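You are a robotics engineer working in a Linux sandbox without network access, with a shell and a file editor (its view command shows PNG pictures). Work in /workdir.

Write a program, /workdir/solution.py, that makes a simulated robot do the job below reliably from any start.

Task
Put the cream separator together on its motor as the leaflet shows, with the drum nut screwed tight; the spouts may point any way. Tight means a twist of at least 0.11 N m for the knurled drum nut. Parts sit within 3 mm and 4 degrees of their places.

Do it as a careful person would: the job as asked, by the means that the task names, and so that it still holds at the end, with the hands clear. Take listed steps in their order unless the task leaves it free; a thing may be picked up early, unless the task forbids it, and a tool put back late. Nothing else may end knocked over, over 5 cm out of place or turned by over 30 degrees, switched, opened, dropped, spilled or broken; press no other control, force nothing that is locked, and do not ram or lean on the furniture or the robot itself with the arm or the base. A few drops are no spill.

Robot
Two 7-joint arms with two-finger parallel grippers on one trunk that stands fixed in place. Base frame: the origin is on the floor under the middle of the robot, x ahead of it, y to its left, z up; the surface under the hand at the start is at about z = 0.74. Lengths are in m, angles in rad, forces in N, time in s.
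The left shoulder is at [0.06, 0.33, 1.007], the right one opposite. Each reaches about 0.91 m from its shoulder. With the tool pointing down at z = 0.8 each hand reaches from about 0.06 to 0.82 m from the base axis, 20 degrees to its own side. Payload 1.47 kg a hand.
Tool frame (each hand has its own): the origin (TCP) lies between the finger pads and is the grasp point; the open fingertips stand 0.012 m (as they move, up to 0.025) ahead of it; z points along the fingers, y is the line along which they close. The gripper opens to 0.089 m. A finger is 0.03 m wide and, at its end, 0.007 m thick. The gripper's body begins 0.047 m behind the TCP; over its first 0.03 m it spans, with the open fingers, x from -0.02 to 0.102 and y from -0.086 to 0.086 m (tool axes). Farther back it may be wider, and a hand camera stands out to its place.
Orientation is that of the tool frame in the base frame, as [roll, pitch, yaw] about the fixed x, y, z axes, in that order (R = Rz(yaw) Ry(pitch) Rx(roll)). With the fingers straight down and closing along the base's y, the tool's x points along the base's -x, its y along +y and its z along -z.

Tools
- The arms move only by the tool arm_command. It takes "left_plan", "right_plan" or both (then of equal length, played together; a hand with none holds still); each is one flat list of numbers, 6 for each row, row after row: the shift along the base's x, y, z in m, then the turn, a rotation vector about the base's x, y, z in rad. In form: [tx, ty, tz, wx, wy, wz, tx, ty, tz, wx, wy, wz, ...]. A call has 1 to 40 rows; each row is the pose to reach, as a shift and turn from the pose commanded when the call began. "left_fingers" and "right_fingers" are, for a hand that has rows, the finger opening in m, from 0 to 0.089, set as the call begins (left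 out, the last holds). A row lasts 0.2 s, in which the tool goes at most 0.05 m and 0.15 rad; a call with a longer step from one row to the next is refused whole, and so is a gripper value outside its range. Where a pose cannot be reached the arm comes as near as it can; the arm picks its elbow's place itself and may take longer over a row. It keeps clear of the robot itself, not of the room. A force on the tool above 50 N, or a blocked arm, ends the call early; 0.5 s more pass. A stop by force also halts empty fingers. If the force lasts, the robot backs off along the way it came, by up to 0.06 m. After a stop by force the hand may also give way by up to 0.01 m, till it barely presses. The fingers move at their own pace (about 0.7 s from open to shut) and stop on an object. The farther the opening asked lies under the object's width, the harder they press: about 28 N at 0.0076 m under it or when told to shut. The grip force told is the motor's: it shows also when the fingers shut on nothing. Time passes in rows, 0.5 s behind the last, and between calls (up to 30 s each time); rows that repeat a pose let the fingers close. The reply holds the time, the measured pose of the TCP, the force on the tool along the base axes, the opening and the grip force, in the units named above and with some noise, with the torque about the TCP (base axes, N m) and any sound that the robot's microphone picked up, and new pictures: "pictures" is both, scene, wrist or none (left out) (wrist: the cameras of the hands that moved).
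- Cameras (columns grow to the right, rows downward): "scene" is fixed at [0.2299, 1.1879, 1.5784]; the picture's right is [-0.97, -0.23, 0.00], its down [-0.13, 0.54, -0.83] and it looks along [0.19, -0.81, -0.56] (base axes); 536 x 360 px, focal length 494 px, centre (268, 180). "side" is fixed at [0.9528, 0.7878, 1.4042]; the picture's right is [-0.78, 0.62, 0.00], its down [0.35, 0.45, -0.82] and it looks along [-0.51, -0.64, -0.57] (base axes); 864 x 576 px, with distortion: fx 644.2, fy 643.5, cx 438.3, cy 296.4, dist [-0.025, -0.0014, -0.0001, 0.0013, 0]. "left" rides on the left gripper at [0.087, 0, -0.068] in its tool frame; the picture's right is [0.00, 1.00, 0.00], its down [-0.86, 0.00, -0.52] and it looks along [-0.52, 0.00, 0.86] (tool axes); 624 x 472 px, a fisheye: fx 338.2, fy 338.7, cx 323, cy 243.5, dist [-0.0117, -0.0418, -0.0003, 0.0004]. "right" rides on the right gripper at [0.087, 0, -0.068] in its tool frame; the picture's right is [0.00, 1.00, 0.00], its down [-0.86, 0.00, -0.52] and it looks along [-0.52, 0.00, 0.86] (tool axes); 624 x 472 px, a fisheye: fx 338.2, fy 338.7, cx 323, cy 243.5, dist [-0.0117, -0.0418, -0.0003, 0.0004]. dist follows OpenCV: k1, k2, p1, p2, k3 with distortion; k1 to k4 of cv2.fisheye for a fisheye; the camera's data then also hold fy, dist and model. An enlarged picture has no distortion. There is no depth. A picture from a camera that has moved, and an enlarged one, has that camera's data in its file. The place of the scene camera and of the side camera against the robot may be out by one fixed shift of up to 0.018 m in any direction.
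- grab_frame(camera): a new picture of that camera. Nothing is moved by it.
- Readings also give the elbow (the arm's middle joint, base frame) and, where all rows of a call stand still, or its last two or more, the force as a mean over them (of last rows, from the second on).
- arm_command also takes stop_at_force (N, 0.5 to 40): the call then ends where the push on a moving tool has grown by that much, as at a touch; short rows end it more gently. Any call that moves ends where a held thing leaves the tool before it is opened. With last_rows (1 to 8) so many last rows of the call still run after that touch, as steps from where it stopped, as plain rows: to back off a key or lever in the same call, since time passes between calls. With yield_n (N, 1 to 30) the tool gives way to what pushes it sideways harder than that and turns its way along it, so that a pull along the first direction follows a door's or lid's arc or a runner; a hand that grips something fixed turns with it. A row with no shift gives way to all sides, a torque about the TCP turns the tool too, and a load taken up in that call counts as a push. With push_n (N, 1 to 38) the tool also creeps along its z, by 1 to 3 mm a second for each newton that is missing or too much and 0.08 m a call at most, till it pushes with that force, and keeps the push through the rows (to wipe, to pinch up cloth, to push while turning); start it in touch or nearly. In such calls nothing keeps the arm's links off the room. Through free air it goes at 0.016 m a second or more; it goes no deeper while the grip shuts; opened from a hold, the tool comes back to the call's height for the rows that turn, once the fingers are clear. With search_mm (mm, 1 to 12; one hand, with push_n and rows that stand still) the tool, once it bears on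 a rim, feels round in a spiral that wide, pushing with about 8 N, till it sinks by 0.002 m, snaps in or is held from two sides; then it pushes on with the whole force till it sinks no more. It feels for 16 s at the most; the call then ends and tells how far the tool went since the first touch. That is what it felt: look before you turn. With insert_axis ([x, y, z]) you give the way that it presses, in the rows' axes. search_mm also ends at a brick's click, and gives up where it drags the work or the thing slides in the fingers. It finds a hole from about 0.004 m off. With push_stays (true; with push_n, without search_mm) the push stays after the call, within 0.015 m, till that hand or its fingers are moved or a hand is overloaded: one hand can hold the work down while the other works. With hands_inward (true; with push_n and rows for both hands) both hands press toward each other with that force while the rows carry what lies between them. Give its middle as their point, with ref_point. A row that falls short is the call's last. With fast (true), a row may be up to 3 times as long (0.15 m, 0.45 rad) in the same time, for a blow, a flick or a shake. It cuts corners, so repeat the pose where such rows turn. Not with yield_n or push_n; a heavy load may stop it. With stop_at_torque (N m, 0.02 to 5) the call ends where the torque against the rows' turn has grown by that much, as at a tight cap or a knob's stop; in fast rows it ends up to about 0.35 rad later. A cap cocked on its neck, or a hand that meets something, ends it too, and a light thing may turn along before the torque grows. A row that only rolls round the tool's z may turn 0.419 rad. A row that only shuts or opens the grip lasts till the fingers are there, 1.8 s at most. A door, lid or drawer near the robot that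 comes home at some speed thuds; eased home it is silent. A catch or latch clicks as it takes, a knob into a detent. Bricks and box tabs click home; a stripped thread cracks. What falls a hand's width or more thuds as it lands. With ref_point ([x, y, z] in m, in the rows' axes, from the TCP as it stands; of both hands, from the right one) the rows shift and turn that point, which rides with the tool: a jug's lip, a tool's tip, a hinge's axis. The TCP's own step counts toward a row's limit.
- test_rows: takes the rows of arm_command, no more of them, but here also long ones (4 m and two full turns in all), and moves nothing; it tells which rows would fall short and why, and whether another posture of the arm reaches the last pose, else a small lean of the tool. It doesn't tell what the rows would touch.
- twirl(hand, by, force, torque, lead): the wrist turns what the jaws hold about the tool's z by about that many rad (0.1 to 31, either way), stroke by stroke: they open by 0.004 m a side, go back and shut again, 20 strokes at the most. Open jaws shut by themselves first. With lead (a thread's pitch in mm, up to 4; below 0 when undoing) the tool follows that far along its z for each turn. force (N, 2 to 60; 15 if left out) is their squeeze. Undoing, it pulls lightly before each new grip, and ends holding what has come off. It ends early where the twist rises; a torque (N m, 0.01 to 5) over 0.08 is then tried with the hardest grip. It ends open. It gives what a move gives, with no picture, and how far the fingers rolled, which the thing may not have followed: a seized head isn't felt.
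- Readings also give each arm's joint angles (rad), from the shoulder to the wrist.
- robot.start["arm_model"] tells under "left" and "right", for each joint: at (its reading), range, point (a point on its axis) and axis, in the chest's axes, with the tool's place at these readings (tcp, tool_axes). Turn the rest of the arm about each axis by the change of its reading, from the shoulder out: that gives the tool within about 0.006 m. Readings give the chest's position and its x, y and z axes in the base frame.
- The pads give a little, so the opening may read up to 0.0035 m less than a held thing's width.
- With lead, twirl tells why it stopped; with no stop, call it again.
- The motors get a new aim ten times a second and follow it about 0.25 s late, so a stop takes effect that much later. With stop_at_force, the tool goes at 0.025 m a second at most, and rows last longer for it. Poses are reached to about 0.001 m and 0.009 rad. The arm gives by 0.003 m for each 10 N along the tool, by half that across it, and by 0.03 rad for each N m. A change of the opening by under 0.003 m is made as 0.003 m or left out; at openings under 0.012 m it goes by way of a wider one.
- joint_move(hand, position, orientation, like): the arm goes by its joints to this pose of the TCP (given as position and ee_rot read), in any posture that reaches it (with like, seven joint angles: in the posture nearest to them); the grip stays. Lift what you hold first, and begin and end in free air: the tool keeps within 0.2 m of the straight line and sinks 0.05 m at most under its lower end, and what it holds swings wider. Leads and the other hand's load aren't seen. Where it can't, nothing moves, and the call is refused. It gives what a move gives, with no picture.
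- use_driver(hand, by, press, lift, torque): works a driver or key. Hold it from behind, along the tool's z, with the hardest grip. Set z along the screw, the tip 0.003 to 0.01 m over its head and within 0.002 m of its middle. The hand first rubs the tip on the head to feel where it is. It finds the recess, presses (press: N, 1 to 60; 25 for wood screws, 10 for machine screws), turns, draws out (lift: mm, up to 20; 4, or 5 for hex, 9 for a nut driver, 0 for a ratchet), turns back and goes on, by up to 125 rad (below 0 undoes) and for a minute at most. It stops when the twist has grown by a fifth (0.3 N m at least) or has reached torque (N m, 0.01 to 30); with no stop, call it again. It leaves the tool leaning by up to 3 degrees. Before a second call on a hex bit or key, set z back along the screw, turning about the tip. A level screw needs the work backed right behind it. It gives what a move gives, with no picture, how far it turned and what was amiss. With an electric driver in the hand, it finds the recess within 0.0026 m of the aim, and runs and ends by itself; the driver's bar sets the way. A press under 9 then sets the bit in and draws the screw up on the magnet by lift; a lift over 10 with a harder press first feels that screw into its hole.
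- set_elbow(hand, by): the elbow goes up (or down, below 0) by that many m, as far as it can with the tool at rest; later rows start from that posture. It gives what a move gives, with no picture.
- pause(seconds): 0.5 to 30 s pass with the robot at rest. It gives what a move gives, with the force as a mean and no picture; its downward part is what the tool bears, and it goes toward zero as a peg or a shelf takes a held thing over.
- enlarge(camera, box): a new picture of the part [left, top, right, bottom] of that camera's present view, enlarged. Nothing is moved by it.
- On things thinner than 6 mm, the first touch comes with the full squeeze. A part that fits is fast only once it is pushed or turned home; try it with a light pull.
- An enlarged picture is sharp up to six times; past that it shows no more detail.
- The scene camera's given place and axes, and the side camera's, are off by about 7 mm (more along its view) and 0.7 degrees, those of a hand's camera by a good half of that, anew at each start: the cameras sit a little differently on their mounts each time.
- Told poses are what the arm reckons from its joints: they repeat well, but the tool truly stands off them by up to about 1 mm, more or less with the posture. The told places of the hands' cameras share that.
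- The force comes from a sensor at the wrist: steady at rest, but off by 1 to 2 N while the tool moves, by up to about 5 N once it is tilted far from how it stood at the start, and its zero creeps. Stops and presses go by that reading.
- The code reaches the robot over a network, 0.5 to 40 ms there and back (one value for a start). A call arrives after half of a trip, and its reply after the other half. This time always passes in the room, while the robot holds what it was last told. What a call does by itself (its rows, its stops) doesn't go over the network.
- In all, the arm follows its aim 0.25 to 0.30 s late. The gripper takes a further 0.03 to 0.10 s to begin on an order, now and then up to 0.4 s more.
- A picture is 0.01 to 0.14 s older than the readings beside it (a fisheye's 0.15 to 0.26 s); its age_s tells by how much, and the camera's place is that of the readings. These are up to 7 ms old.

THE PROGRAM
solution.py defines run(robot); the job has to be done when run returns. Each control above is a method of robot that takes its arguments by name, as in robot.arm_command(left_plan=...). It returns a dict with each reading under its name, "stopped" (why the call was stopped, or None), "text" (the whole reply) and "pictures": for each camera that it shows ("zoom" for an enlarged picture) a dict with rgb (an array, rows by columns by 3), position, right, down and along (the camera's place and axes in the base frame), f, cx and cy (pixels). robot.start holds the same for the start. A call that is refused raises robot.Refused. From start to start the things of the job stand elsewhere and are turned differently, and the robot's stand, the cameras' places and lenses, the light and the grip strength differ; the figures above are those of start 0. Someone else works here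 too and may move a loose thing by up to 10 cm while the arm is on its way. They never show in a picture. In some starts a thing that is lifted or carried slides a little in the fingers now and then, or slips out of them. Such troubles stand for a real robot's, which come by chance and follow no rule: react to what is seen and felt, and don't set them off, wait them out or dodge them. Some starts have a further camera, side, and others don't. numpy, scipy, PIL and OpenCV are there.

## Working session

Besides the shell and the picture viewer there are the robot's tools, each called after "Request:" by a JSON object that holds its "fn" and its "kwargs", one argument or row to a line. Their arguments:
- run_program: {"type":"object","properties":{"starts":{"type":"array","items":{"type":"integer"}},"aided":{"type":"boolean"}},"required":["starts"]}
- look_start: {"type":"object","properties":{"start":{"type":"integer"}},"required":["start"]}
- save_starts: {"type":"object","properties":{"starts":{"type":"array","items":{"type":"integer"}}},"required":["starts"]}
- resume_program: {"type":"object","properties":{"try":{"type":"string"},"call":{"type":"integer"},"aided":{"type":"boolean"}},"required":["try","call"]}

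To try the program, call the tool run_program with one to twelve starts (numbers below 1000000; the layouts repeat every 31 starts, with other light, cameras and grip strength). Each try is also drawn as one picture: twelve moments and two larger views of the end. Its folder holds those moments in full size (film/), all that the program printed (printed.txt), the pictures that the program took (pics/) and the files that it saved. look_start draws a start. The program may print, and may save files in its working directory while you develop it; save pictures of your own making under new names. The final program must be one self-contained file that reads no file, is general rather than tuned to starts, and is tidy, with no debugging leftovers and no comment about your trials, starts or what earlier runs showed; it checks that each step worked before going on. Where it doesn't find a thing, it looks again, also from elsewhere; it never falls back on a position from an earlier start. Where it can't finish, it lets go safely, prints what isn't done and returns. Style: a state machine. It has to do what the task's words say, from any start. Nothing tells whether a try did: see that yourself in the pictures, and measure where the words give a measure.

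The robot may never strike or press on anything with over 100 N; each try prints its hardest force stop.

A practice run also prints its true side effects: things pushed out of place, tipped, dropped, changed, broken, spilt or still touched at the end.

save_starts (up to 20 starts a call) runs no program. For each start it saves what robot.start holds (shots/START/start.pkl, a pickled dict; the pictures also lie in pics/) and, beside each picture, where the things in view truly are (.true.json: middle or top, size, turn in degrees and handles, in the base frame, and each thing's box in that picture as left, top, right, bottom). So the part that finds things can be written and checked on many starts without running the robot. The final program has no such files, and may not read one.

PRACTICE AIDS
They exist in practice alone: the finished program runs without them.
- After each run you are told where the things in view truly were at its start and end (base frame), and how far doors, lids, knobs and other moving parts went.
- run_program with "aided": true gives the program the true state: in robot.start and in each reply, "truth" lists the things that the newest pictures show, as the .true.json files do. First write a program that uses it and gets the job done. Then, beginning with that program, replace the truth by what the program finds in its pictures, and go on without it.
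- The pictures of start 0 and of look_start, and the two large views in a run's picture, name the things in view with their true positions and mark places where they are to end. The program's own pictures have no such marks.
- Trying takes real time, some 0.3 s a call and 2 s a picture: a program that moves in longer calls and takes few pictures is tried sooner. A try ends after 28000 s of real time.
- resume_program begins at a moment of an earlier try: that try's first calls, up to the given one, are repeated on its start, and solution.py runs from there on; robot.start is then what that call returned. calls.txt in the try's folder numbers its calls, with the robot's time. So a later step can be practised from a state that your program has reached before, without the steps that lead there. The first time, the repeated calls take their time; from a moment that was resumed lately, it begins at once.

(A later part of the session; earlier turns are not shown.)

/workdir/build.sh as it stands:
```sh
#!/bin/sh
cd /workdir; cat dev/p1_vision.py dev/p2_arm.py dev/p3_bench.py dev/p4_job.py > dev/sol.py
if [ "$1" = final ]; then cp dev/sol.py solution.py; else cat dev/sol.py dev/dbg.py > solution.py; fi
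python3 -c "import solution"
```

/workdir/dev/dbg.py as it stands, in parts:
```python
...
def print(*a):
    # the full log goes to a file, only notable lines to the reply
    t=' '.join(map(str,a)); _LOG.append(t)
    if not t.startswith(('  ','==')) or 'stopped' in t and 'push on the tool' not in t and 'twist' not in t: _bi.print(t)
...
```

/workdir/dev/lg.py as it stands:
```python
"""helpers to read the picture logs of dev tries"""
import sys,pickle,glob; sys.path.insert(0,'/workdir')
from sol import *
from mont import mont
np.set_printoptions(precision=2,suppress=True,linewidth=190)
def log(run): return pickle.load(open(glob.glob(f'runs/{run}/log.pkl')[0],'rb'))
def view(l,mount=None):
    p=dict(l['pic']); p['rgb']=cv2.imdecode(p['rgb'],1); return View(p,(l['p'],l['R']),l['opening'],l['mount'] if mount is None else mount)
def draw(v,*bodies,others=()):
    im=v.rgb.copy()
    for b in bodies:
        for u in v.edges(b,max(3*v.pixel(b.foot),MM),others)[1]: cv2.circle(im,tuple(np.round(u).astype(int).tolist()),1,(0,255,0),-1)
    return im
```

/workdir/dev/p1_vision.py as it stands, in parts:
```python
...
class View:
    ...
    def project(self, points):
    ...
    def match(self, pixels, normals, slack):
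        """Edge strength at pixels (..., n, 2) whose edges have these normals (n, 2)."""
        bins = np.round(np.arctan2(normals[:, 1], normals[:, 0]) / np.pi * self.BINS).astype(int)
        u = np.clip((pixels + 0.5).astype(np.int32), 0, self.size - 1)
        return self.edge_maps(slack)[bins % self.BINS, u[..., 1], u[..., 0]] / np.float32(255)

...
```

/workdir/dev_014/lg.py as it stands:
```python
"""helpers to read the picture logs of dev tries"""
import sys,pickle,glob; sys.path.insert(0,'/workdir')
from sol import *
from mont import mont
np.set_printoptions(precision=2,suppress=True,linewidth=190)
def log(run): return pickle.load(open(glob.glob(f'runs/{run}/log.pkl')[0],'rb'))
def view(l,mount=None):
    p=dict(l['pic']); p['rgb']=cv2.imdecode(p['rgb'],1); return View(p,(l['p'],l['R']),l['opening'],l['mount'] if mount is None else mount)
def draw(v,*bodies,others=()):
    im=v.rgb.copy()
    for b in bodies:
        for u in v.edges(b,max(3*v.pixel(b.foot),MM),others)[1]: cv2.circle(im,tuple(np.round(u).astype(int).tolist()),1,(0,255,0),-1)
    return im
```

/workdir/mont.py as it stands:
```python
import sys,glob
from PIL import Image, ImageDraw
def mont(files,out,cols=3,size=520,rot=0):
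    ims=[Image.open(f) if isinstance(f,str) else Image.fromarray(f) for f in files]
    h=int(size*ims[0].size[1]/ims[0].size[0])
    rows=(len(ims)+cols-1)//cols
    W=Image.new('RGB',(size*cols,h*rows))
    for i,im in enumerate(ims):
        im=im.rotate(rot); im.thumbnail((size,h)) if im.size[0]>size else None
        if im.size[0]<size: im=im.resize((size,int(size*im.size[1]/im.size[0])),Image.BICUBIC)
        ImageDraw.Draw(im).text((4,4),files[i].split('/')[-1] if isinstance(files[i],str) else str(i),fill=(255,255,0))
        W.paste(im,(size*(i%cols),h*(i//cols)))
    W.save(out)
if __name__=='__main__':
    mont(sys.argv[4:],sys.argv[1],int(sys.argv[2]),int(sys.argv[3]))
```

Request:
{"fn": "run_program", "kwargs": {
  "starts": [1,13,21,28],
  "aided": true
}}

```text
start 1: the program ran to its end; ended at 232 s after 156 calls; force stops 0; side effects: none; picture: runs/015_start1/film.png
truly, at the start (base frame, m): drum base middle [0.443, 0.094, 0.778], turned -78.0 degrees; drum cone middle [0.479, 0.2, 0.752], turned -176.0 degrees; drum cone middle [0.386, 0.374, 0.752], turned 33.0 degrees; drum cone middle [0.572, 0.289, 0.752], turned 100.0 degrees; drum hood middle [0.611, 0.11, 0.768], turned -175.0 degrees; skim milk spout middle [0.702, 0.293, 0.756], turned -83.0 degrees; cream spout middle [0.423, -0.16, 0.756], turned -92.0 degrees; float chamber middle [0.607, -0.347, 0.757], turned -11.0 degrees; float middle [0.554, -0.18, 0.746], turned -125.0 degrees; milk hopper middle [0.801, -0.318, 0.769], turned -159.0 degrees; hopper plug middle [0.732, 0.054, 0.772], turned -178.0 degrees; knurled drum nut middle [0.465, 0.315, 0.746], turned -91.0 degrees; round block middle [0.685, -0.18, 0.75], turned -90.0 degrees
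truly, at the end (base frame, m): drum base middle [0.437, 0.072, 0.778], turned -74.0 degrees; drum cone middle [0.479, 0.2, 0.752], turned -176.0 degrees; drum cone middle [0.387, 0.374, 0.752], turned 40.0 degrees; drum cone middle [0.572, 0.289, 0.752], turned 100.0 degrees; drum hood middle [0.61, 0.119, 0.768], turned -180.0 degrees; skim milk spout middle [0.702, 0.293, 0.756], turned -83.0 degrees; cream spout middle [0.423, -0.16, 0.756], turned -92.0 degrees; float chamber middle [0.607, -0.347, 0.757], turned -11.0 degrees; float middle [0.55, -0.18, 0.746], turned -117.0 degrees; milk hopper middle [0.801, -0.318, 0.769], turned -159.0 degrees; hopper plug middle [0.731, 0.054, 0.772], turned -172.0 degrees; knurled drum nut middle [0.466, 0.314, 0.746], turned -103.0 degrees
dropped hopper plug from 46 [733.  54. 740.] true [731.  54.] foot 740 tilt 0 yaw -172.0
dropped drum base from 53 [443.  93. 740.] true [437.  72.] foot 740 tilt 0 yaw -74.0
dropped drum nut from 92 [467. 316. 740.] true [466. 314.] foot 740 tilt 0 yaw -103.0
dropped drum cone from 77 [388. 375. 740.] true [387. 374.] foot 740 tilt 0 yaw 40.0
dropped drum hood from 46 [612. 110. 740.] true [610. 119.] foot 740 tilt 0 yaw -180.0
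dropped float from 90 [ 554. -180.  740.] true [ 550. -180.] foot 740 tilt 0 yaw -117.0
found drum base [438.6  72.  740. ] tilt 0.1 sc 0.78 true [437.  72.] foot 740 tilt 0 yaw -74.0
 drum hood [611.  118.6 740. ] tilt 0.0 sc 0.84 true [610. 119.] foot 740 tilt 0 yaw -180.0
 drum cone [388.4 375.1 740. ] tilt 0.1 sc 0.90 true [387. 374.] foot 740 tilt 0 yaw 40.0
 drum cone [573.5 289.4 740. ] tilt 0.1 sc 0.76 true [572. 289.] foot 740 tilt 0 yaw 100.0
 drum cone [481.1 199.9 740. ] tilt 0.1 sc 0.74 true [479. 200.] foot 740 tilt 0 yaw -176.0
 float [ 550.2 -178.8  740. ] tilt 0.0 sc 0.86 true [ 550. -180.] foot 740 tilt 0 yaw -117.0
 drum nut [467.6 314.9 740. ] tilt 0.0 sc 0.90 true [466. 314.] foot 740 tilt 0 yaw -103.0
 hopper plug [732.3  54.  740. ] tilt 0.0 sc 0.82 true [731.  54.] foot 740 tilt 0 yaw -172.0

start 13: the program ran to its end; ended at 202 s after 127 calls; force stops 0; side effects: none; picture: runs/015_start13/film.png
truly, at the start (base frame, m): drum base middle [0.42, 0.216, 0.778], turned 8.0 degrees; drum cone middle [0.693, 0.247, 0.752], turned 141.0 degrees; drum cone middle [0.411, 0.52, 0.752], turned 171.0 degrees; drum cone middle [0.555, 0.307, 0.752], turned 41.0 degrees; drum hood middle [0.371, 0.352, 0.768], turned -10.0 degrees; skim milk spout middle [0.646, 0.481, 0.756], turned 26.0 degrees; cream spout middle [0.423, -0.057, 0.756], turned -12.0 degrees; float chamber middle [0.418, -0.273, 0.757], turned -50.0 degrees; float middle [0.727, 0.149, 0.746], turned -1.0 degrees; milk hopper middle [0.636, -0.24, 0.769], turned -145.0 degrees; hopper plug middle [0.648, 0.162, 0.772], turned 101.0 degrees; knurled drum nut middle [0.386, 0.075, 0.746], turned -72.0 degrees; round block middle [0.635, -0.08, 0.75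], turned -90.0 degrees
truly, at the end (base frame, m): drum base middle [0.452, 0.287, 0.778], turned 3.0 degrees; drum cone middle [0.693, 0.247, 0.752], turned 141.0 degrees; drum cone middle [0.412, 0.519, 0.752], turned 178.0 degrees; drum cone middle [0.555, 0.307, 0.752], turned 41.0 degrees; drum hood middle [0.371, 0.352, 0.768], turned -10.0 degrees; skim milk spout middle [0.646, 0.481, 0.756], turned 26.0 degrees; cream spout middle [0.423, -0.057, 0.756], turned -12.0 degrees; float chamber middle [0.418, -0.273, 0.757], turned -50.0 degrees; float middle [0.725, 0.15, 0.746], turned 6.0 degrees; milk hopper middle [0.636, -0.24, 0.769], turned -145.0 degrees; hopper plug middle [0.648, 0.164, 0.772], turned 100.0 degrees; knurled drum nut middle [0.386, 0.075, 0.746], turned -72.0 degrees
dropped hopper plug from 46 [650. 163. 740.] true [648. 164.] foot 740 tilt 0 yaw 100.0
T the drum base is not under the hand
T something is no longer where it was seen
dropped drum cone from 77 [413. 521. 740.] true [412. 519.] foot 740 tilt 0 yaw 178.0
T something is no longer where it was seen
dropped float from 89 [728. 150. 740.] true [725. 150.] foot 740 tilt 0 yaw 6.0
found drum base [453.3 288.  740. ] tilt 0.1 sc 0.75 true [452. 287.] foot 740 tilt 0 yaw 3.0
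 drum hood [372.9 353.5 740. ] tilt 0.1 sc 0.82 true [371. 352.] foot 740 tilt 0 yaw -10.0
 drum cone [413.3 520.  740. ] tilt 0.2 sc 0.89 true [412. 519.] foot 740 tilt 0 yaw 178.0
 drum cone [694.2 248.2 740. ] tilt 0.1 sc 0.83 true [693. 247.] foot 740 tilt 0 yaw 141.0
 drum cone [556.5 307.4 740. ] tilt 0.1 sc 0.77 true [555. 307.] foot 740 tilt 0 yaw 41.0
 float [726.2 151.  740. ] tilt 0.0 sc 0.84 true [725. 150.] foot 740 tilt 0 yaw 6.0
 drum nut [386.   76.3 740. ] tilt 0.0 sc 0.90 true [386.  75.] foot 740 tilt 0 yaw -72.0
 hopper plug [649.1 164.9 740. ] tilt 0.0 sc 0.78 true [648. 164.] foot 740 tilt 0 yaw 100.0

start 21: the program ran to its end; ended at 223 s after 155 calls; force stops 0; side effects: none; picture: runs/015_start21/film.png
truly, at the start (base frame, m): drum base middle [0.425, 0.288, 0.778], turned -13.0 degrees; drum cone middle [0.326, 0.335, 0.752], turned 89.0 degrees; drum cone middle [0.47, 0.396, 0.752], turned -117.0 degrees; drum cone middle [0.418, 0.509, 0.752], turned 23.0 degrees; drum hood middle [0.369, 0.125, 0.768], turned -96.0 degrees; skim milk spout middle [0.617, 0.324, 0.756], turned -82.0 degrees; cream spout middle [0.453, -0.109, 0.756], turned 49.0 degrees; float chamber middle [0.441, -0.379, 0.757], turned -27.0 degrees; float middle [0.664, 0.122, 0.746], turned 86.0 degrees; milk hopper middle [0.647, -0.317, 0.769], turned 95.0 degrees; hopper plug middle [0.604, 0.194, 0.772], turned -120.0 degrees; knurled drum nut middle [0.513, 0.488, 0.746], turned 118.0 degrees; round block middle [0.635, -0.08, 0.75], turned -90.0 degrees
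truly, at the end (base frame, m): drum base middle [0.434, 0.309, 0.778], turned -18.0 degrees; drum cone middle [0.33, 0.372, 0.752], turned 74.0 degrees; drum cone middle [0.47, 0.396, 0.752], turned -117.0 degrees; drum cone middle [0.418, 0.509, 0.752], turned 23.0 degrees; drum hood middle [0.372, 0.133, 0.768], turned -110.0 degrees; skim milk spout middle [0.617, 0.324, 0.756], turned -82.0 degrees; cream spout middle [0.453, -0.109, 0.756], turned 49.0 degrees; float chamber middle [0.441, -0.379, 0.757], turned -27.0 degrees; float middle [0.663, 0.123, 0.746], turned 88.0 degrees; milk hopper middle [0.647, -0.317, 0.769], turned 95.0 degrees; hopper plug middle [0.607, 0.193, 0.772], turned -112.0 degrees; knurled drum nut middle [0.513, 0.488, 0.746], turned 129.0 degrees
dropped hopper plug from 46 [606. 194. 740.] true [607. 193.] foot 740 tilt 0 yaw -112.0
dropped drum base from 53 [427. 288. 740.] true [434. 309.] foot 740 tilt 0 yaw -18.0
dropped drum nut from 92 [515. 488. 740.] true [513. 488.] foot 740 tilt 0 yaw 129.0
dropped drum cone from 77 [328. 335. 740.] true [330. 372.] foot 740 tilt 0 yaw 74.0
dropped drum hood from 46 [372. 126. 740.] true [372. 133.] foot 740 tilt 0 yaw -110.0
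dropped float from 90 [666. 122. 740.] true [663. 123.] foot 740 tilt 0 yaw 88.0
found drum base [435.3 309.8 740. ] tilt 0.2 sc 0.71 true [434. 309.] foot 740 tilt 0 yaw -18.0
 drum hood [373.8 133.6 740. ] tilt 0.1 sc 0.80 true [372. 133.] foot 740 tilt 0 yaw -110.0
 drum cone [331.1 371.8 740. ] tilt 0.1 sc 0.88 true [330. 372.] foot 740 tilt 0 yaw 74.0
 drum cone [420.  509.3 740. ] tilt 0.1 sc 0.84 true [418. 509.] foot 740 tilt 0 yaw 23.0
 drum cone [471.9 396.  740. ] tilt 0.1 sc 0.73 true [470. 396.] foot 740 tilt 0 yaw -117.0
 float [665.5 122.3 740. ] tilt 0.1 sc 0.83 true [663. 123.] foot 740 tilt 0 yaw 88.0
 drum nut [514.9 487.6 740. ] tilt 0.0 sc 0.81 true [513. 488.] foot 740 tilt 0 yaw 129.0
 hopper plug [608.1 192.6 740. ] tilt 0.0 sc 0.75 true [607. 193.] foot 740 tilt 0 yaw -112.0

start 28: the program ran to its end; ended at 231 s after 156 calls; force stops 0; side effects: none; picture: runs/015_start28/film.png
truly, at the start (base frame, m): drum base middle [0.443, 0.366, 0.778], turned 4.0 degrees; drum cone middle [0.433, 0.143, 0.752], turned 121.0 degrees; drum cone middle [0.535, 0.195, 0.752], turned -66.0 degrees; drum cone middle [0.742, 0.06, 0.752], turned 30.0 degrees; drum hood middle [0.543, 0.067, 0.768], turned -176.0 degrees; skim milk spout middle [0.717, 0.303, 0.756], turned 127.0 degrees; cream spout middle [0.463, -0.213, 0.756], turned -64.0 degrees; float chamber middle [0.429, -0.449, 0.757], turned 173.0 degrees; float middle [0.402, -0.005, 0.746], turned -121.0 degrees; milk hopper middle [0.66, -0.486, 0.769], turned 88.0 degrees; hopper plug middle [0.707, -0.377, 0.772], turned 56.0 degrees; knurled drum nut middle [0.664, 0.09, 0.746], turned 12.0 degrees
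truly, at the end (base frame, m): 
dropped hopper plug from 46 [ 707. -377.  740.] true [ 709. -378.] foot 740 tilt 0 yaw 55.0
dropped drum base from 53 [443. 366. 740.] true [443. 365.] foot 740 tilt 0 yaw 3.0
dropped drum nut from 92 [663.  91. 740.] true [672. 120.] foot 733 tilt 90 yaw -12.0
dropped drum cone from 77 [742.  61. 740.] 
dropped drum hood from 46 [542.  68. 740.] 
dropped float from 89 [401.  -4. 740.] 
found drum base [442.8 366.1 740. ] tilt 0.1 sc 0.88 
 drum hood [542.2  67.3 740. ] tilt 0.0 sc 0.85 
 drum cone [534.2 195.9 740. ] tilt 0.0 sc 0.78 
 drum cone [431.9 143.8 740. ] tilt 0.1 sc 0.79 
 drum cone [770.6 148.3 740. ] tilt 0.0 sc 0.69 
 float [400.4  -3.6 740. ] tilt 0.0 sc 0.87 
 drum nut [673.2 119.4 740. ] tilt 0.0 sc 0.51 
 hopper plug [ 709.4 -377.9  740. ] tilt 0.0 sc 0.79
```

```bash
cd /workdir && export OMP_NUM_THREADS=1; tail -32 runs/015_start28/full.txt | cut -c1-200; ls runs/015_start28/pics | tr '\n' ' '
```

```text
== approach drum hood call 112 t 162 cpu 38
   found drum hood [541.7  66.4 739.4] tilt 0.0 sc 0.00 
dropped drum hood from 46 [542.  68. 740.] 
== approach float call 127 t 176 cpu 39
   found float [400.6  -5.2 739.7] tilt 0.0 sc 0.00 
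   [139 arm_command ['heard: thud']]
dropped float from 89 [401.  -4. 740.] 
== survey drum base call 142 t 192 cpu 39
   milk hopper [ 660.5 -485.9  740. ] tilt 0.6 sc 0.87 
   cream spout [ 453.8 -191.2  740. ] tilt 0.1 sc 0.87 pipe -63 
   float chamber [ 429.1 -448.6  740.1] tilt 0.2 sc 0.86 
   skim milk spout [737.5 276.6 740. ] tilt 0.3 sc 0.85 pipe 129 
   drum base [442.8 366.1 740. ] tilt 0.1 sc 0.88 
   drum hood [542.2  67.3 740. ] tilt 0.0 sc 0.85 
   drum cone [534.2 195.9 740. ] tilt 0.0 sc 0.78 
   drum cone [431.9 143.8 740. ] tilt 0.1 sc 0.79 
   drum cone [770.6 148.3 740. ] tilt 0.0 sc 0.69 
   float [400.4  -3.6 740. ] tilt 0.0 sc 0.87 
   drum nut [673.2 119.4 740. ] tilt 0.0 sc 0.51 
   hopper plug [ 709.4 -377.9  740. ] tilt 0.0 sc 0.79 
   round block [ 685.9 -229.5  740. ] tilt 0.1 sc 0.87 
   sides [-0.62  0.63] back [0.15 0.15 0.41 0.41 0.22 0.22 0.23 0.24 0.25 0.41 0.41 0.41 0.41 0.15]
found drum base [442.8 366.1 740. ] tilt 0.1 sc 0.88 
 drum hood [542.2  67.3 740. ] tilt 0.0 sc 0.85 
 drum cone [534.2 195.9 740. ] tilt 0.0 sc 0.78 
 drum cone [431.9 143.8 740. ] tilt 0.1 sc 0.79 
 drum cone [770.6 148.3 740. ] tilt 0.0 sc 0.69 
 float [400.4  -3.6 740. ] tilt 0.0 sc 0.87 
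 drum nut [673.2 119.4 740. ] tilt 0.0 sc 0.51 
 hopper plug [ 709.4 -377.9  740. ] tilt 0.0 sc 0.79 

== finish float call 154 t 202 cpu 65
000_left.json 000_left.png 000_right.json 000_right.png 000_scene.json 000_scene.png 000_side.json 000_side.png 009_zoom.json 009_zoom.png 013_zoom.json 013_zoom.png 016_zoom.json 016_zoom.png 020_zoom.json 020_zoom.png 025_zoom.json 025_zoom.png 030_zoom.json 030_zoom.png 034_zoom.json 034_zoom.png 037_zoom.json 037_zoom.png 041_zoom.json 041_zoom.png 046_zoom.json 046_zoom.png 051_left.json 051_left.png 054_left.json 054_left.png 058_right.json 058_right.png 061_right.json 061_right.png 067_right.json 067_right.png 068_zoom.json 068_zoom.png 073_zoom.json 073_zoom.png 080_right.json 080_right.png 086_left.json 086_left.png 087_zoom.json 087_zoom.png 092_zoom.json 092_zoom.png 098_left.json 098_left.png 103_left.json 103_left.png 104_zoom.json 104_zoom.png 109_zoom.json 109_zoom.png 115_left.json 115_left.png 120_left.json 120_left.png 121_zoom.json 121_zoom.png 126_zoom.json 126_zoom.png 132_left.json 132_left.png 137_left.json 137_left.png 138_zoom.json 138_zoom.png 142_zoom.json 142_zoom.png 149_left.json 149_left.png 153_left.json 153_left.png 154_zoom.json 154_zoom.png 159_zoom.json 159_zoom.png 165_left.json 165_left.png 169_left.json 169_left.png 172_left.json 172_left.png 175_right.json 175_right.png 178_right.json 178_right.png 
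```

View /workdir/runs/015_start28/film.png

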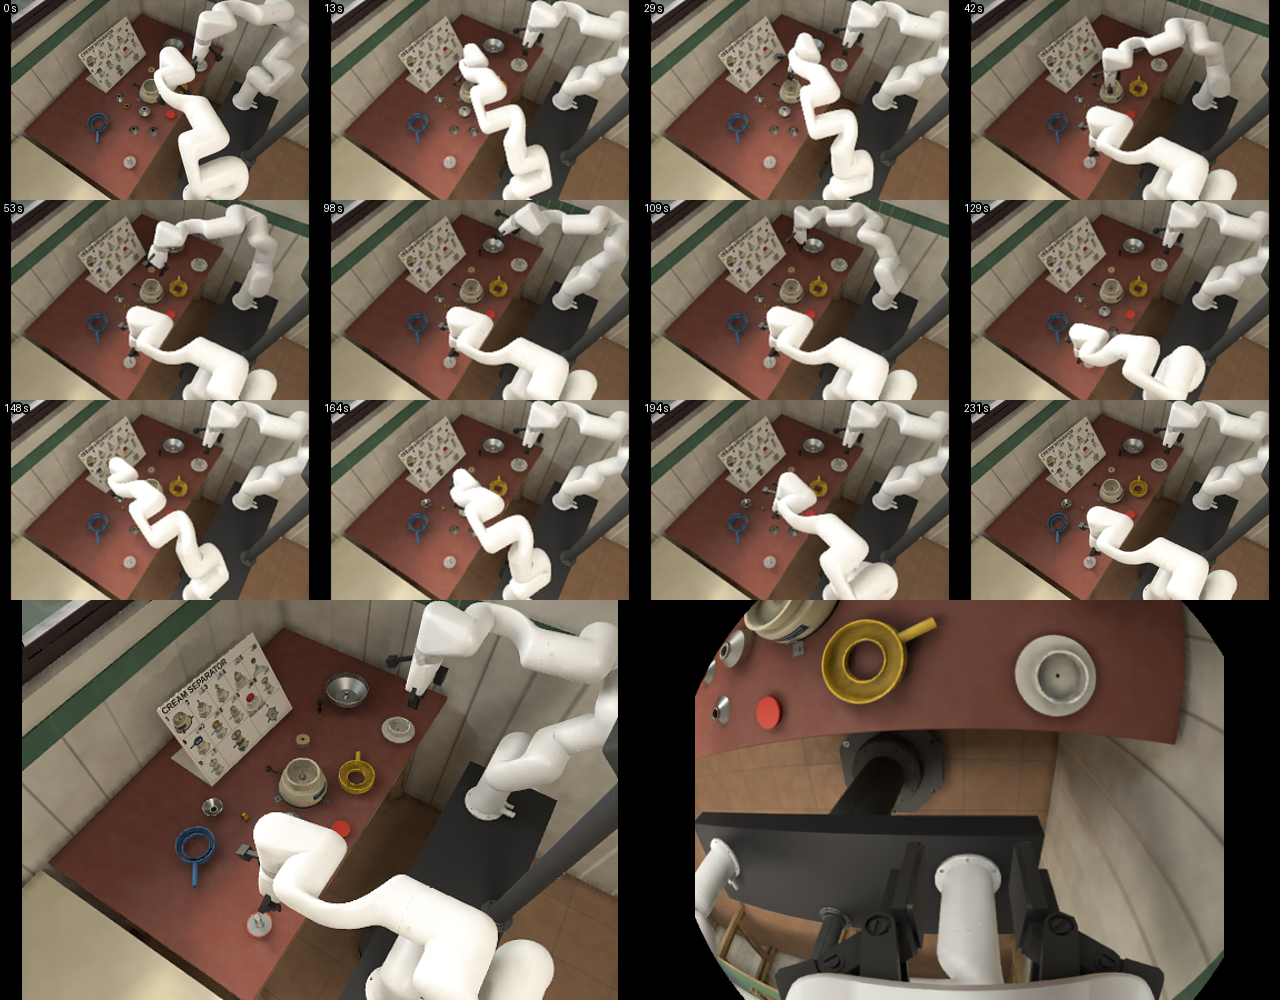

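```bash
cd /workdir && export OMP_NUM_THREADS=1 && python3 - <<'E'
import sys; sys.path.insert(0,'dev')
from lg import *
L=log('015_start28'); ims=[]
for l in L:
    if l['pic'].get('model')=='fisheye' and l['n']>95 and l['hand']=='left':
        v=view(l); u=v.project(np.array([0.725,0.125,0.75]))[0].astype(int)
        if 70<u[0]<550 and 60<u[1]<410: ims.append(cv2.resize(v.rgb[u[1]-60:u[1]+60,u[0]-70:u[0]+70],None,fx=3.5,fy=3.5,interpolation=cv2.INTER_CUBIC)); print(l['n'],l['state'])
cv2.imwrite('pics/o.png',np.hstack(ims[-3:])[...,::-1])
E
```

```text
97 ('grip', 'drum nut')
101 ('approach', 'drum cone')
112 ('grip', 'drum cone')
148 ('survey', 'drum base')
```

View /workdir/pics/o.png

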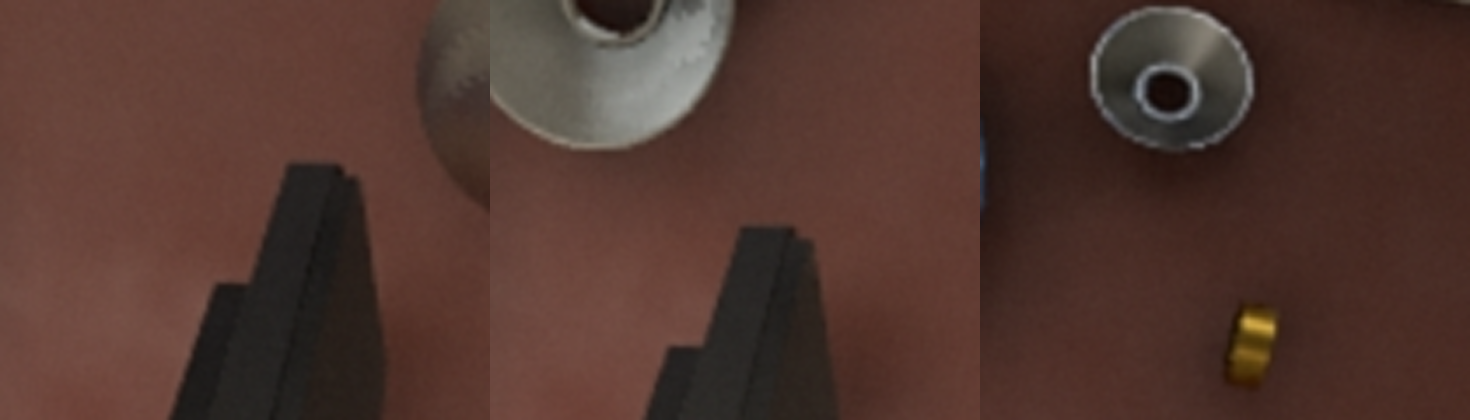

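```bash
cd /workdir && ./build.sh && grep -h "^   held" runs/01[234]_*/printed.txt | python3 -c "
import sys,re,collections,numpy as np
d=collections.defaultdict(list)
for l in sys.stdin:
    m=re.match(r'\s*held (\D+?) \[.*?\] tilt ([\d.]+) sc ([\d.]+).* slid\(tool\) \[(.*?)\]',l)
    if m: d[m[1]].append(round(float(np.linalg.norm(np.array(m[4].split(),float))),1))
for k,v in d.items(): print(k,sorted(v)[-8:],len(v))
"
```

```text
drum base [1.0, 1.0, 1.0, 1.1, 1.4, 1.6, 1.9, 2.2] 13
drum cone [1.7, 1.9, 2.2, 2.2, 2.3, 2.9, 2.9, 3.3] 39
drum hood [0.7, 1.1, 1.1, 1.3, 1.3, 1.7, 1.8, 1.9] 13
drum nut [0.9, 1.0, 1.1, 1.2, 1.2, 1.7, 1.9, 2.1] 13
skim milk spout [1.7, 1.7, 2.1, 2.1, 2.5, 3.0, 7.7, 8.2] 13
cream spout [1.3, 1.5, 1.6, 1.6, 1.8, 2.0, 2.0, 3.5] 13
float chamber [1.0, 1.0, 1.2, 1.4, 1.4, 1.4, 1.5, 4.6] 13
float [0.9, 1.0, 1.0, 1.0, 1.2, 1.4, 2.2, 3.5] 13
milk hopper [0.7, 0.7, 1.0, 1.1, 1.2, 1.2, 1.4, 6.0] 13
hopper plug [1.0, 1.1, 1.1, 1.3, 1.5, 1.7, 2.5, 4.2] 13
```

Request:
{"fn": "run_program", "kwargs": {
  "starts": [53,40,44,45,46,48,49,51,54,55],
  "aided": true
}}

```text
start 53: the program ran to its end; ended at 690 s after 420 calls; force stops 0; side effects: none; picture: runs/016_start53/film.png
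truly, at the start (base frame, m): drum base middle [0.663, -0.011, 0.778], turned -151.0 degrees; drum cone middle [0.267, 0.237, 0.752], turned 80.0 degrees; drum cone middle [0.492, 0.158, 0.752], turned 82.0 degrees; drum cone middle [0.652, 0.155, 0.752], turned 36.0 degrees; drum hood middle [0.392, 0.168, 0.768], turned -102.0 degrees; skim milk spout middle [0.382, 0.407, 0.756], turned 112.0 degrees; cream spout middle [0.346, -0.119, 0.756], turned -86.0 degrees; float chamber middle [0.343, -0.4, 0.757], turned 173.0 degrees; float middle [0.51, -0.083, 0.748], turned 5.0 degrees; milk hopper middle [0.521, -0.325, 0.769], turned 99.0 degrees; hopper plug middle [0.448, -0.116, 0.772], turned 10.0 degrees; knurled drum nut middle [0.311, 0.062, 0.746], turned -127.0 degrees; round block middle [0.585, -0.13, 0.75], turned -90.0 degrees
truly, at the end (base frame, m): drum base middle [0.485, 0.026, 0.842], turned -163.0 degrees; drum cone middle [0.486, 0.026, 0.846], turned 78.0 degrees; drum cone middle [0.486, 0.026, 0.826], turned 50.0 degrees; drum cone middle [0.486, 0.026, 0.836], turned 27.0 degrees; drum hood middle [0.486, 0.026, 0.84], turned -113.0 degrees; skim milk spout middle [0.478, 0.057, 0.842], turned 103.0 degrees; cream spout middle [0.462, 0.022, 0.868], turned -174.0 degrees; float chamber middle [0.485, 0.026, 0.895], turned 175.0 degrees; float middle [0.484, 0.026, 0.894], turned 9.0 degrees; milk hopper middle [0.486, 0.026, 0.935], turned 103.0 degrees; hopper plug middle [0.486, 0.026, 0.949], turned 21.0 degrees; knurled drum nut middle [0.485, 0.026, 0.875], turned -116.0 degrees; round block middle [0.585, -0.13, 0.75], turned -90.0 degrees
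the hopper plug has to be stood elsewhere first
END t 690 cpu 59 mem 291

start 40: the program ran to its end; ended at 703 s after 439 calls; force stops 0; side effects: none; picture: runs/016_start40/film.png
truly, at the start (base frame, m): drum base middle [0.335, 0.08, 0.778], turned -38.0 degrees; drum cone middle [0.337, 0.283, 0.752], turned 23.0 degrees; drum cone middle [0.425, 0.417, 0.752], turned -144.0 degrees; drum cone middle [0.629, 0.091, 0.752], turned -93.0 degrees; drum hood middle [0.455, 0.228, 0.768], turned -54.0 degrees; skim milk spout middle [0.592, 0.407, 0.756], turned 61.0 degrees; cream spout middle [0.284, -0.156, 0.756], turned -126.0 degrees; float chamber middle [0.343, -0.439, 0.757], turned 179.0 degrees; float middle [0.466, -0.125, 0.746], turned -93.0 degrees; milk hopper middle [0.53, -0.267, 0.769], turned -108.0 degrees; hopper plug middle [0.547, 0.101, 0.772], turned 83.0 degrees; knurled drum nut middle [0.622, 0.207, 0.746], turned -7.0 degrees; round block middle [0.585, -0.13, 0.75], turned -90.0 degrees
truly, at the end (base frame, m): drum base middle [0.486, 0.025, 0.842], turned -49.0 degrees; drum cone middle [0.486, 0.025, 0.836], turned -3.0 degrees; drum cone middle [0.486, 0.025, 0.846], turned -178.0 degrees; drum cone middle [0.486, 0.025, 0.826], turned -124.0 degrees; drum hood middle [0.486, 0.025, 0.84], turned -77.0 degrees; skim milk spout middle [0.505, 0.052, 0.842], turned 54.0 degrees; cream spout middle [0.463, 0.017, 0.868], turned -158.0 degrees; float chamber middle [0.485, 0.027, 0.895], turned -169.0 degrees; float middle [0.484, 0.027, 0.894], turned -64.0 degrees; milk hopper middle [0.486, 0.026, 0.935], turned -110.0 degrees; hopper plug middle [0.486, 0.026, 0.949], turned 66.0 degrees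; knurled drum nut middle [0.486, 0.025, 0.875], turned -26.0 degrees; round block middle [0.585, -0.13, 0.75], turned -90.0 degrees
the hopper plug has to be stood elsewhere first
END t 703 cpu 53 mem 295

start 44: the program ran to its end; ended at 693 s after 415 calls; force stops 0; side effects: none; picture: runs/016_start44/film.png
truly, at the start (base frame, m): drum base middle [0.42, 0.216, 0.778], turned 8.0 degrees; drum cone middle [0.693, 0.247, 0.752], turned 141.0 degrees; drum cone middle [0.411, 0.52, 0.752], turned 171.0 degrees; drum cone middle [0.555, 0.307, 0.752], turned 41.0 degrees; drum hood middle [0.371, 0.352, 0.768], turned -10.0 degrees; skim milk spout middle [0.646, 0.481, 0.756], turned 26.0 degrees; cream spout middle [0.423, -0.057, 0.756], turned -12.0 degrees; float chamber middle [0.418, -0.273, 0.757], turned -50.0 degrees; float middle [0.727, 0.149, 0.746], turned -1.0 degrees; milk hopper middle [0.636, -0.24, 0.769], turned -145.0 degrees; hopper plug middle [0.648, 0.162, 0.772], turned 101.0 degrees; knurled drum nut middle [0.386, 0.075, 0.746], turned -72.0 degrees; round block middle [0.635, -0.08, 0.75], turned -90.0 degrees
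truly, at the end (base frame, m): drum base middle [0.536, 0.075, 0.842], turned -24.0 degrees; drum cone middle [0.536, 0.076, 0.836], turned 117.0 degrees; drum cone middle [0.536, 0.076, 0.846], turned 128.0 degrees; drum cone middle [0.536, 0.076, 0.826], turned 12.0 degrees; drum hood middle [0.536, 0.075, 0.84], turned -30.0 degrees; skim milk spout middle [0.564, 0.057, 0.842], turned -33.0 degrees; cream spout middle [0.54, 0.052, 0.868], turned -79.0 degrees; float chamber middle [0.534, 0.075, 0.895], turned -53.0 degrees; float middle [0.533, 0.076, 0.894], turned -1.0 degrees; milk hopper middle [0.535, 0.076, 0.935], turned -148.0 degrees; hopper plug middle [0.535, 0.076, 0.948], turned 106.0 degrees; knurled drum nut middle [0.536, 0.075, 0.875], turned 157.0 degrees
END t 693 cpu 53 mem 289

start 45: the program ran to its end; ended at 728 s after 450 calls; force stops 0; side effects: none; picture: runs/016_start45/film.png
truly, at the start (base frame, m): drum base middle [0.541, 0.529, 0.778], turned -110.0 degrees; drum cone middle [0.81, 0.137, 0.752], turned -6.0 degrees; drum cone middle [0.474, 0.395, 0.752], turned -88.0 degrees; drum cone middle [0.746, 0.237, 0.752], turned 19.0 degrees; drum hood middle [0.805, 0.007, 0.768], turned -77.0 degrees; skim milk spout middle [0.757, 0.37, 0.756], turned -177.0 degrees; cream spout middle [0.484, -0.024, 0.756], turned 114.0 degrees; float chamber middle [0.483, -0.225, 0.757], turned -165.0 degrees; float middle [0.628, -0.099, 0.746], turned -122.0 degrees; milk hopper middle [0.683, -0.26, 0.769], turned 109.0 degrees; hopper plug middle [0.542, 0.142, 0.772], turned -58.0 degrees; knurled drum nut middle [0.654, 0.483, 0.746], turned -99.0 degrees
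truly, at the end (base frame, m): drum base middle [0.635, 0.075, 0.842], turned -143.0 degrees; drum cone middle [0.636, 0.075, 0.826], turned -36.0 degrees; drum cone middle [0.636, 0.075, 0.846], turned -107.0 degrees; drum cone middle [0.635, 0.075, 0.836], turned 12.0 degrees; drum hood middle [0.636, 0.075, 0.84], turned -99.0 degrees; skim milk spout middle [0.646, 0.107, 0.842], turned 74.0 degrees; cream spout middle [0.659, 0.084, 0.868], turned 23.0 degrees; float chamber middle [0.636, 0.075, 0.895], turned -134.0 degrees; float middle [0.636, 0.076, 0.894], turned -24.0 degrees; milk hopper middle [0.635, 0.075, 0.935], turned 125.0 degrees; hopper plug middle [0.636, 0.075, 0.949], turned -33.0 degrees; knurled drum nut middle [0.635, 0.075, 0.875], turned -120.0 degrees
the cream spout is not down on its seat
grip: the float is no longer between the fingers
END t 728 cpu 66 mem 303

start 46: the program ran to its end; ended at 701 s after 415 calls; force stops 0; side effects: none; picture: runs/016_start46/film.png
truly, at the start (base frame, m): drum base middle [0.432, 0.358, 0.778], turned 67.0 degrees; drum cone middle [0.586, 0.259, 0.752], turned -118.0 degrees; drum cone middle [0.486, 0.141, 0.752], turned -95.0 degrees; drum cone middle [0.706, 0.152, 0.752], turned 43.0 degrees; drum hood middle [0.696, -0.026, 0.768], turned -150.0 degrees; skim milk spout middle [0.803, 0.337, 0.756], turned 123.0 degrees; cream spout middle [0.452, -0.15, 0.756], turned -86.0 degrees; float chamber middle [0.474, -0.384, 0.757], turned 179.0 degrees; float middle [0.578, -0.142, 0.746], turned 32.0 degrees; milk hopper middle [0.667, -0.376, 0.769], turned -100.0 degrees; hopper plug middle [0.592, 0.175, 0.772], turned -72.0 degrees; knurled drum nut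 middle [0.619, 0.391, 0.746], turned 70.0 degrees; round block middle [0.685, -0.13, 0.75], turned -90.0 degrees
truly, at the end (base frame, m): drum base middle [0.586, 0.025, 0.842], turned 49.0 degrees; drum cone middle [0.586, 0.025, 0.846], turned -140.0 degrees; drum cone middle [0.586, 0.026, 0.826], turned 178.0 degrees; drum cone middle [0.586, 0.025, 0.836], turned 5.0 degrees; drum hood middle [0.586, 0.026, 0.84], turned -159.0 degrees; skim milk spout middle [0.557, 0.044, 0.842], turned 148.0 degrees; cream spout middle [0.565, 0.013, 0.868], turned -148.0 degrees; float chamber middle [0.585, 0.025, 0.895], turned -174.0 degrees; float middle [0.584, 0.026, 0.894], turned 118.0 degrees; milk hopper middle [0.585, 0.026, 0.935], turned -92.0 degrees; hopper plug middle [0.585, 0.026, 0.948], turned -120.0 degrees; knurled drum nut middle [0.586, 0.025, 0.875], turned 57.0 degrees
   [109 arm_command stopped: stopped in row 4 (left hand): the held thing left the tool; the commanded pose is now the measured one]
grip: stopped in row 4 (left hand): the held thing left the tool; the commanded pose is now the measured one
END t 701 cpu 70 mem 303

start 48: the program ran to its end; ended at 747 s after 446 calls; force stops 0; side effects: none; picture: runs/016_start48/film.png
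truly, at the start (base frame, m): drum base middle [0.434, 0.02, 0.778], turned -166.0 degrees; drum cone middle [0.464, 0.19, 0.752], turned -93.0 degrees; drum cone middle [0.477, 0.375, 0.752], turned 59.0 degrees; drum cone middle [0.622, 0.148, 0.752], turned -109.0 degrees; drum hood middle [0.545, 0.032, 0.768], turned 49.0 degrees; skim milk spout middle [0.659, 0.333, 0.756], turned 122.0 degrees; cream spout middle [0.441, -0.179, 0.756], turned 155.0 degrees; float chamber middle [0.433, -0.503, 0.757], turned -22.0 degrees; float middle [0.695, 0.014, 0.746], turned 1.0 degrees; milk hopper middle [0.614, -0.46, 0.769], turned -174.0 degrees; hopper plug middle [0.692, -0.158, 0.772], turned 91.0 degrees; knurled drum nut middle [0.38, 0.343, 0.746], turned 56.0 degrees; round block middle [0.685, -0.23, 0.75], turned -90.0 degrees
truly, at the end (base frame, m): drum base middle [0.585, -0.075, 0.842], turned -176.0 degrees; drum cone middle [0.585, -0.076, 0.836], turned -105.0 degrees; drum cone middle [0.586, -0.076, 0.846], turned 38.0 degrees; drum cone middle [0.585, -0.076, 0.826], turned -123.0 degrees; drum hood middle [0.586, -0.076, 0.84], turned 38.0 degrees; skim milk spout middle [0.567, -0.047, 0.842], turned 122.0 degrees; cream spout middle [0.563, -0.068, 0.868], turned 161.0 degrees; float chamber middle [0.585, -0.076, 0.895], turned -6.0 degrees; float middle [0.585, -0.076, 0.894], turned -7.0 degrees; milk hopper middle [0.585, -0.076, 0.935], turned -170.0 degrees; hopper plug middle [0.586, -0.075, 0.948], turned 101.0 degrees; knurled drum nut middle [0.585, -0.075, 0.875], turned 45.0 degrees
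   [159 arm_command stopped: stopped in row 3 (right hand): the held thing left the tool; the commanded pose is now the measured one]
grip: stopped in row 3 (right hand): the held thing left the tool; the commanded pose is now the measured one
approach: the drum hood is not under the hand
END t 746 cpu 87 mem 308

start 49: the program ran to its end; ended at 727 s after 442 calls; force stops 0; side effects: none; picture: runs/016_start49/film.png
truly, at the start (base frame, m): drum base middle [0.352, 0.594, 0.778], turned 2.0 degrees; drum cone middle [0.298, 0.362, 0.752], turned -88.0 degrees; drum cone middle [0.439, 0.278, 0.752], turned 118.0 degrees; drum cone middle [0.646, 0.216, 0.752], turned 34.0 degrees; drum hood middle [0.541, 0.34, 0.768], turned -172.0 degrees; skim milk spout middle [0.654, 0.554, 0.756], turned 70.0 degrees; cream spout middle [0.312, -0.044, 0.756], turned -55.0 degrees; float chamber middle [0.344, -0.224, 0.757], turned 95.0 degrees; float middle [0.665, 0.028, 0.746], turned -174.0 degrees; milk hopper middle [0.555, -0.25, 0.769], turned 48.0 degrees; hopper plug middle [0.509, -0.008, 0.772], turned 78.0 degrees; knurled drum nut middle [0.689, 0.319, 0.746], turned 66.0 degrees; round block middle [0.585, -0.03, 0.75], turned -90.0 degrees
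truly, at the end (base frame, m): drum base middle [0.485, 0.125, 0.842], turned -55.0 degrees; drum cone middle [0.486, 0.126, 0.846], turned -111.0 degrees; drum cone middle [0.486, 0.126, 0.826], turned 93.0 degrees; drum cone middle [0.486, 0.126, 0.836], turned 13.0 degrees; drum hood middle [0.486, 0.126, 0.84], turned 157.0 degrees; skim milk spout middle [0.502, 0.154, 0.842], turned 60.0 degrees; cream spout middle [0.509, 0.129, 0.868], turned 10.0 degrees; float chamber middle [0.485, 0.126, 0.895], turned 104.0 degrees; float middle [0.485, 0.126, 0.894], turned 140.0 degrees; milk hopper middle [0.485, 0.125, 0.935], turned 97.0 degrees; hopper plug middle [0.485, 0.125, 0.948], turned 90.0 degrees; knurled drum nut middle [0.485, 0.125, 0.875], turned 59.0 degrees
approach: the milk hopper is not under the hand
   [354 arm_command stopped: stopped in row 4 (right hand): the held thing left the tool; the commanded pose is now the measured one]
grip: stopped in row 4 (right hand): the held thing left the tool; the commanded pose is now the measured one
END t 727 cpu 65 mem 306

start 51: the program ran to its end; ended at 1046 s after 391 calls; force stops 0; side effects: none; picture: runs/016_start51/film.png
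truly, at the start (base frame, m): drum base middle [0.475, 0.194, 0.778], turned -1.0 degrees; drum cone middle [0.411, 0.097, 0.752], turned 102.0 degrees; drum cone middle [0.652, 0.177, 0.752], turned 97.0 degrees; drum cone middle [0.406, 0.337, 0.752], turned -167.0 degrees; drum hood middle [0.339, -0.025, 0.768], turned -178.0 degrees; skim milk spout middle [0.752, 0.34, 0.756], turned -26.0 degrees; cream spout middle [0.396, -0.205, 0.756], turned -89.0 degrees; float chamber middle [0.444, -0.452, 0.757], turned -69.0 degrees; float middle [0.666, -0.103, 0.746], turned 171.0 degrees; milk hopper middle [0.671, -0.362, 0.769], turned -93.0 degrees; hopper plug middle [0.655, 0.087, 0.772], turned 138.0 degrees; knurled drum nut middle [0.531, 0.109, 0.746], turned -102.0 degrees; round block middle [0.635, -0.18, 0.75], turned -90.0 degrees
truly, at the end (base frame, m): drum base middle [0.535, -0.025, 0.842], turned 73.0 degrees; drum cone middle [0.535, -0.025, 0.826], turned -179.0 degrees; drum cone middle [0.535, -0.025, 0.836], turned 176.0 degrees; drum cone middle [0.535, -0.026, 0.846], turned -83.0 degrees; drum hood middle [0.535, -0.026, 0.84], turned -38.0 degrees; skim milk spout middle [0.752, 0.34, 0.756], turned -26.0 degrees; cream spout middle [0.396, -0.205, 0.756], turned -89.0 degrees; float chamber middle [0.444, -0.452, 0.757], turned -69.0 degrees; float middle [0.666, -0.103, 0.746], turned 171.0 degrees; milk hopper middle [0.671, -0.362, 0.769], turned -93.0 degrees; hopper plug middle [0.655, 0.087, 0.772], turned 138.0 degrees; knurled drum nut middle [0.566, -0.001, 0.844], turned -52.0 degrees; round block middle [0.635, -0.18, 0.75], turned -90.0 degrees
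   [182 joint_move stopped: stopped (right hand): the held thing left the tool; the commanded pose is now the measured one]
carry: stopped (right hand): the held thing left the tool; the commanded pose is now the measured one
the drum nut is not down on its seat
   [207 twirl stopped: the grip shut on nothing]
check: the drum nut is not seen on the motor
revisit: joint_move was refused: it found no way there; nothing moved
choose: the drum nut was not found
choose: the drum nut was not found
choose: the drum nut was not found
choose: the drum nut was not found
Not done: drum nut, skim milk spout, cream spout, float chamber, float, milk hopper, hopper plug
END t 1046 cpu 393 mem 303

start 54: the program ran to its end; ended at 718 s after 446 calls; force stops 0; side effects: none; picture: runs/016_start54/film.png
truly, at the start (base frame, m): drum base middle [0.338, -0.032, 0.778], turned 0.0 degrees; drum cone middle [0.399, 0.134, 0.752], turned 21.0 degrees; drum cone middle [0.356, 0.313, 0.752], turned 45.0 degrees; drum cone middle [0.675, 0.004, 0.752], turned -98.0 degrees; drum hood middle [0.518, 0.082, 0.768], turned -12.0 degrees; skim milk spout middle [0.687, 0.201, 0.756], turned -176.0 degrees; cream spout middle [0.39, -0.188, 0.756], turned -118.0 degrees; float chamber middle [0.427, -0.404, 0.757], turned -131.0 degrees; float middle [0.543, -0.207, 0.746], turned -136.0 degrees; milk hopper middle [0.676, -0.358, 0.769], turned -100.0 degrees; hopper plug middle [0.653, -0.13, 0.772], turned -132.0 degrees; knurled drum nut middle [0.484, 0.195, 0.746], turned -50.0 degrees
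truly, at the end (base frame, m): drum base middle [0.535, -0.075, 0.842], turned -21.0 degrees; drum cone middle [0.536, -0.076, 0.836], turned -9.0 degrees; drum cone middle [0.536, -0.075, 0.846], turned 24.0 degrees; drum cone middle [0.535, -0.076, 0.826], turned -118.0 degrees; drum hood middle [0.536, -0.076, 0.84], turned -27.0 degrees; skim milk spout middle [0.511, -0.052, 0.842], turned 137.0 degrees; cream spout middle [0.512, -0.079, 0.868], turned -168.0 degrees; float chamber middle [0.535, -0.075, 0.895], turned -126.0 degrees; float middle [0.534, -0.077, 0.894], turned 0.0 degrees; milk hopper middle [0.535, -0.074, 0.935], turned -103.0 degrees; hopper plug middle [0.536, -0.074, 0.948], turned -105.0 degrees; knurled drum nut middle [0.535, -0.075, 0.875], turned -71.0 degrees; round block middle [0.635, -0.23, 0.75], turned -90.0 degrees
grip: the fingers met something on the way down to the float
END t 718 cpu 61 mem 297

start 55: the program ran to its end; ended at 700 s after 423 calls; force stops 0; side effects: none; picture: runs/016_start55/film.png
truly, at the start (base frame, m): drum base middle [0.419, 0.234, 0.778], turned 59.0 degrees; drum cone middle [0.297, 0.338, 0.752], turned -16.0 degrees; drum cone middle [0.532, 0.379, 0.752], turned -110.0 degrees; drum cone middle [0.604, 0.19, 0.752], turned -131.0 degrees; drum hood middle [0.639, 0.399, 0.768], turned -46.0 degrees; skim milk spout middle [0.427, 0.558, 0.756], turned 12.0 degrees; cream spout middle [0.337, -0.094, 0.756], turned 133.0 degrees; float chamber middle [0.372, -0.366, 0.757], turned -101.0 degrees; float middle [0.612, -0.147, 0.746], turned 83.0 degrees; milk hopper middle [0.581, -0.305, 0.769], turned -178.0 degrees; hopper plug middle [0.633, 0.073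, 0.772], turned 138.0 degrees; knurled drum nut middle [0.388, 0.397, 0.746], turned -138.0 degrees; round block middle [0.535, -0.08, 0.75], turned -90.0 degrees
truly, at the end (base frame, m): drum base middle [0.436, 0.075, 0.842], turned 26.0 degrees; drum cone middle [0.436, 0.076, 0.836], turned -30.0 degrees; drum cone middle [0.436, 0.076, 0.846], turned -128.0 degrees; drum cone middle [0.436, 0.076, 0.826], turned -146.0 degrees; drum hood middle [0.436, 0.076, 0.84], turned -63.0 degrees; skim milk spout middle [0.462, 0.054, 0.842], turned -40.0 degrees; cream spout middle [0.421, 0.094, 0.868], turned 127.0 degrees; float chamber middle [0.435, 0.076, 0.895], turned -98.0 degrees; float middle [0.435, 0.077, 0.894], turned 94.0 degrees; milk hopper middle [0.435, 0.076, 0.935], turned -167.0 degrees; hopper plug middle [0.436, 0.076, 0.949], turned 128.0 degrees; knurled drum nut middle [0.436, 0.075, 0.875], turned -156.0 degrees; round block middle [0.535, -0.08, 0.75], turned -90.0 degrees
approach: the drum base is not under the hand
END t 700 cpu 73 mem 284
```

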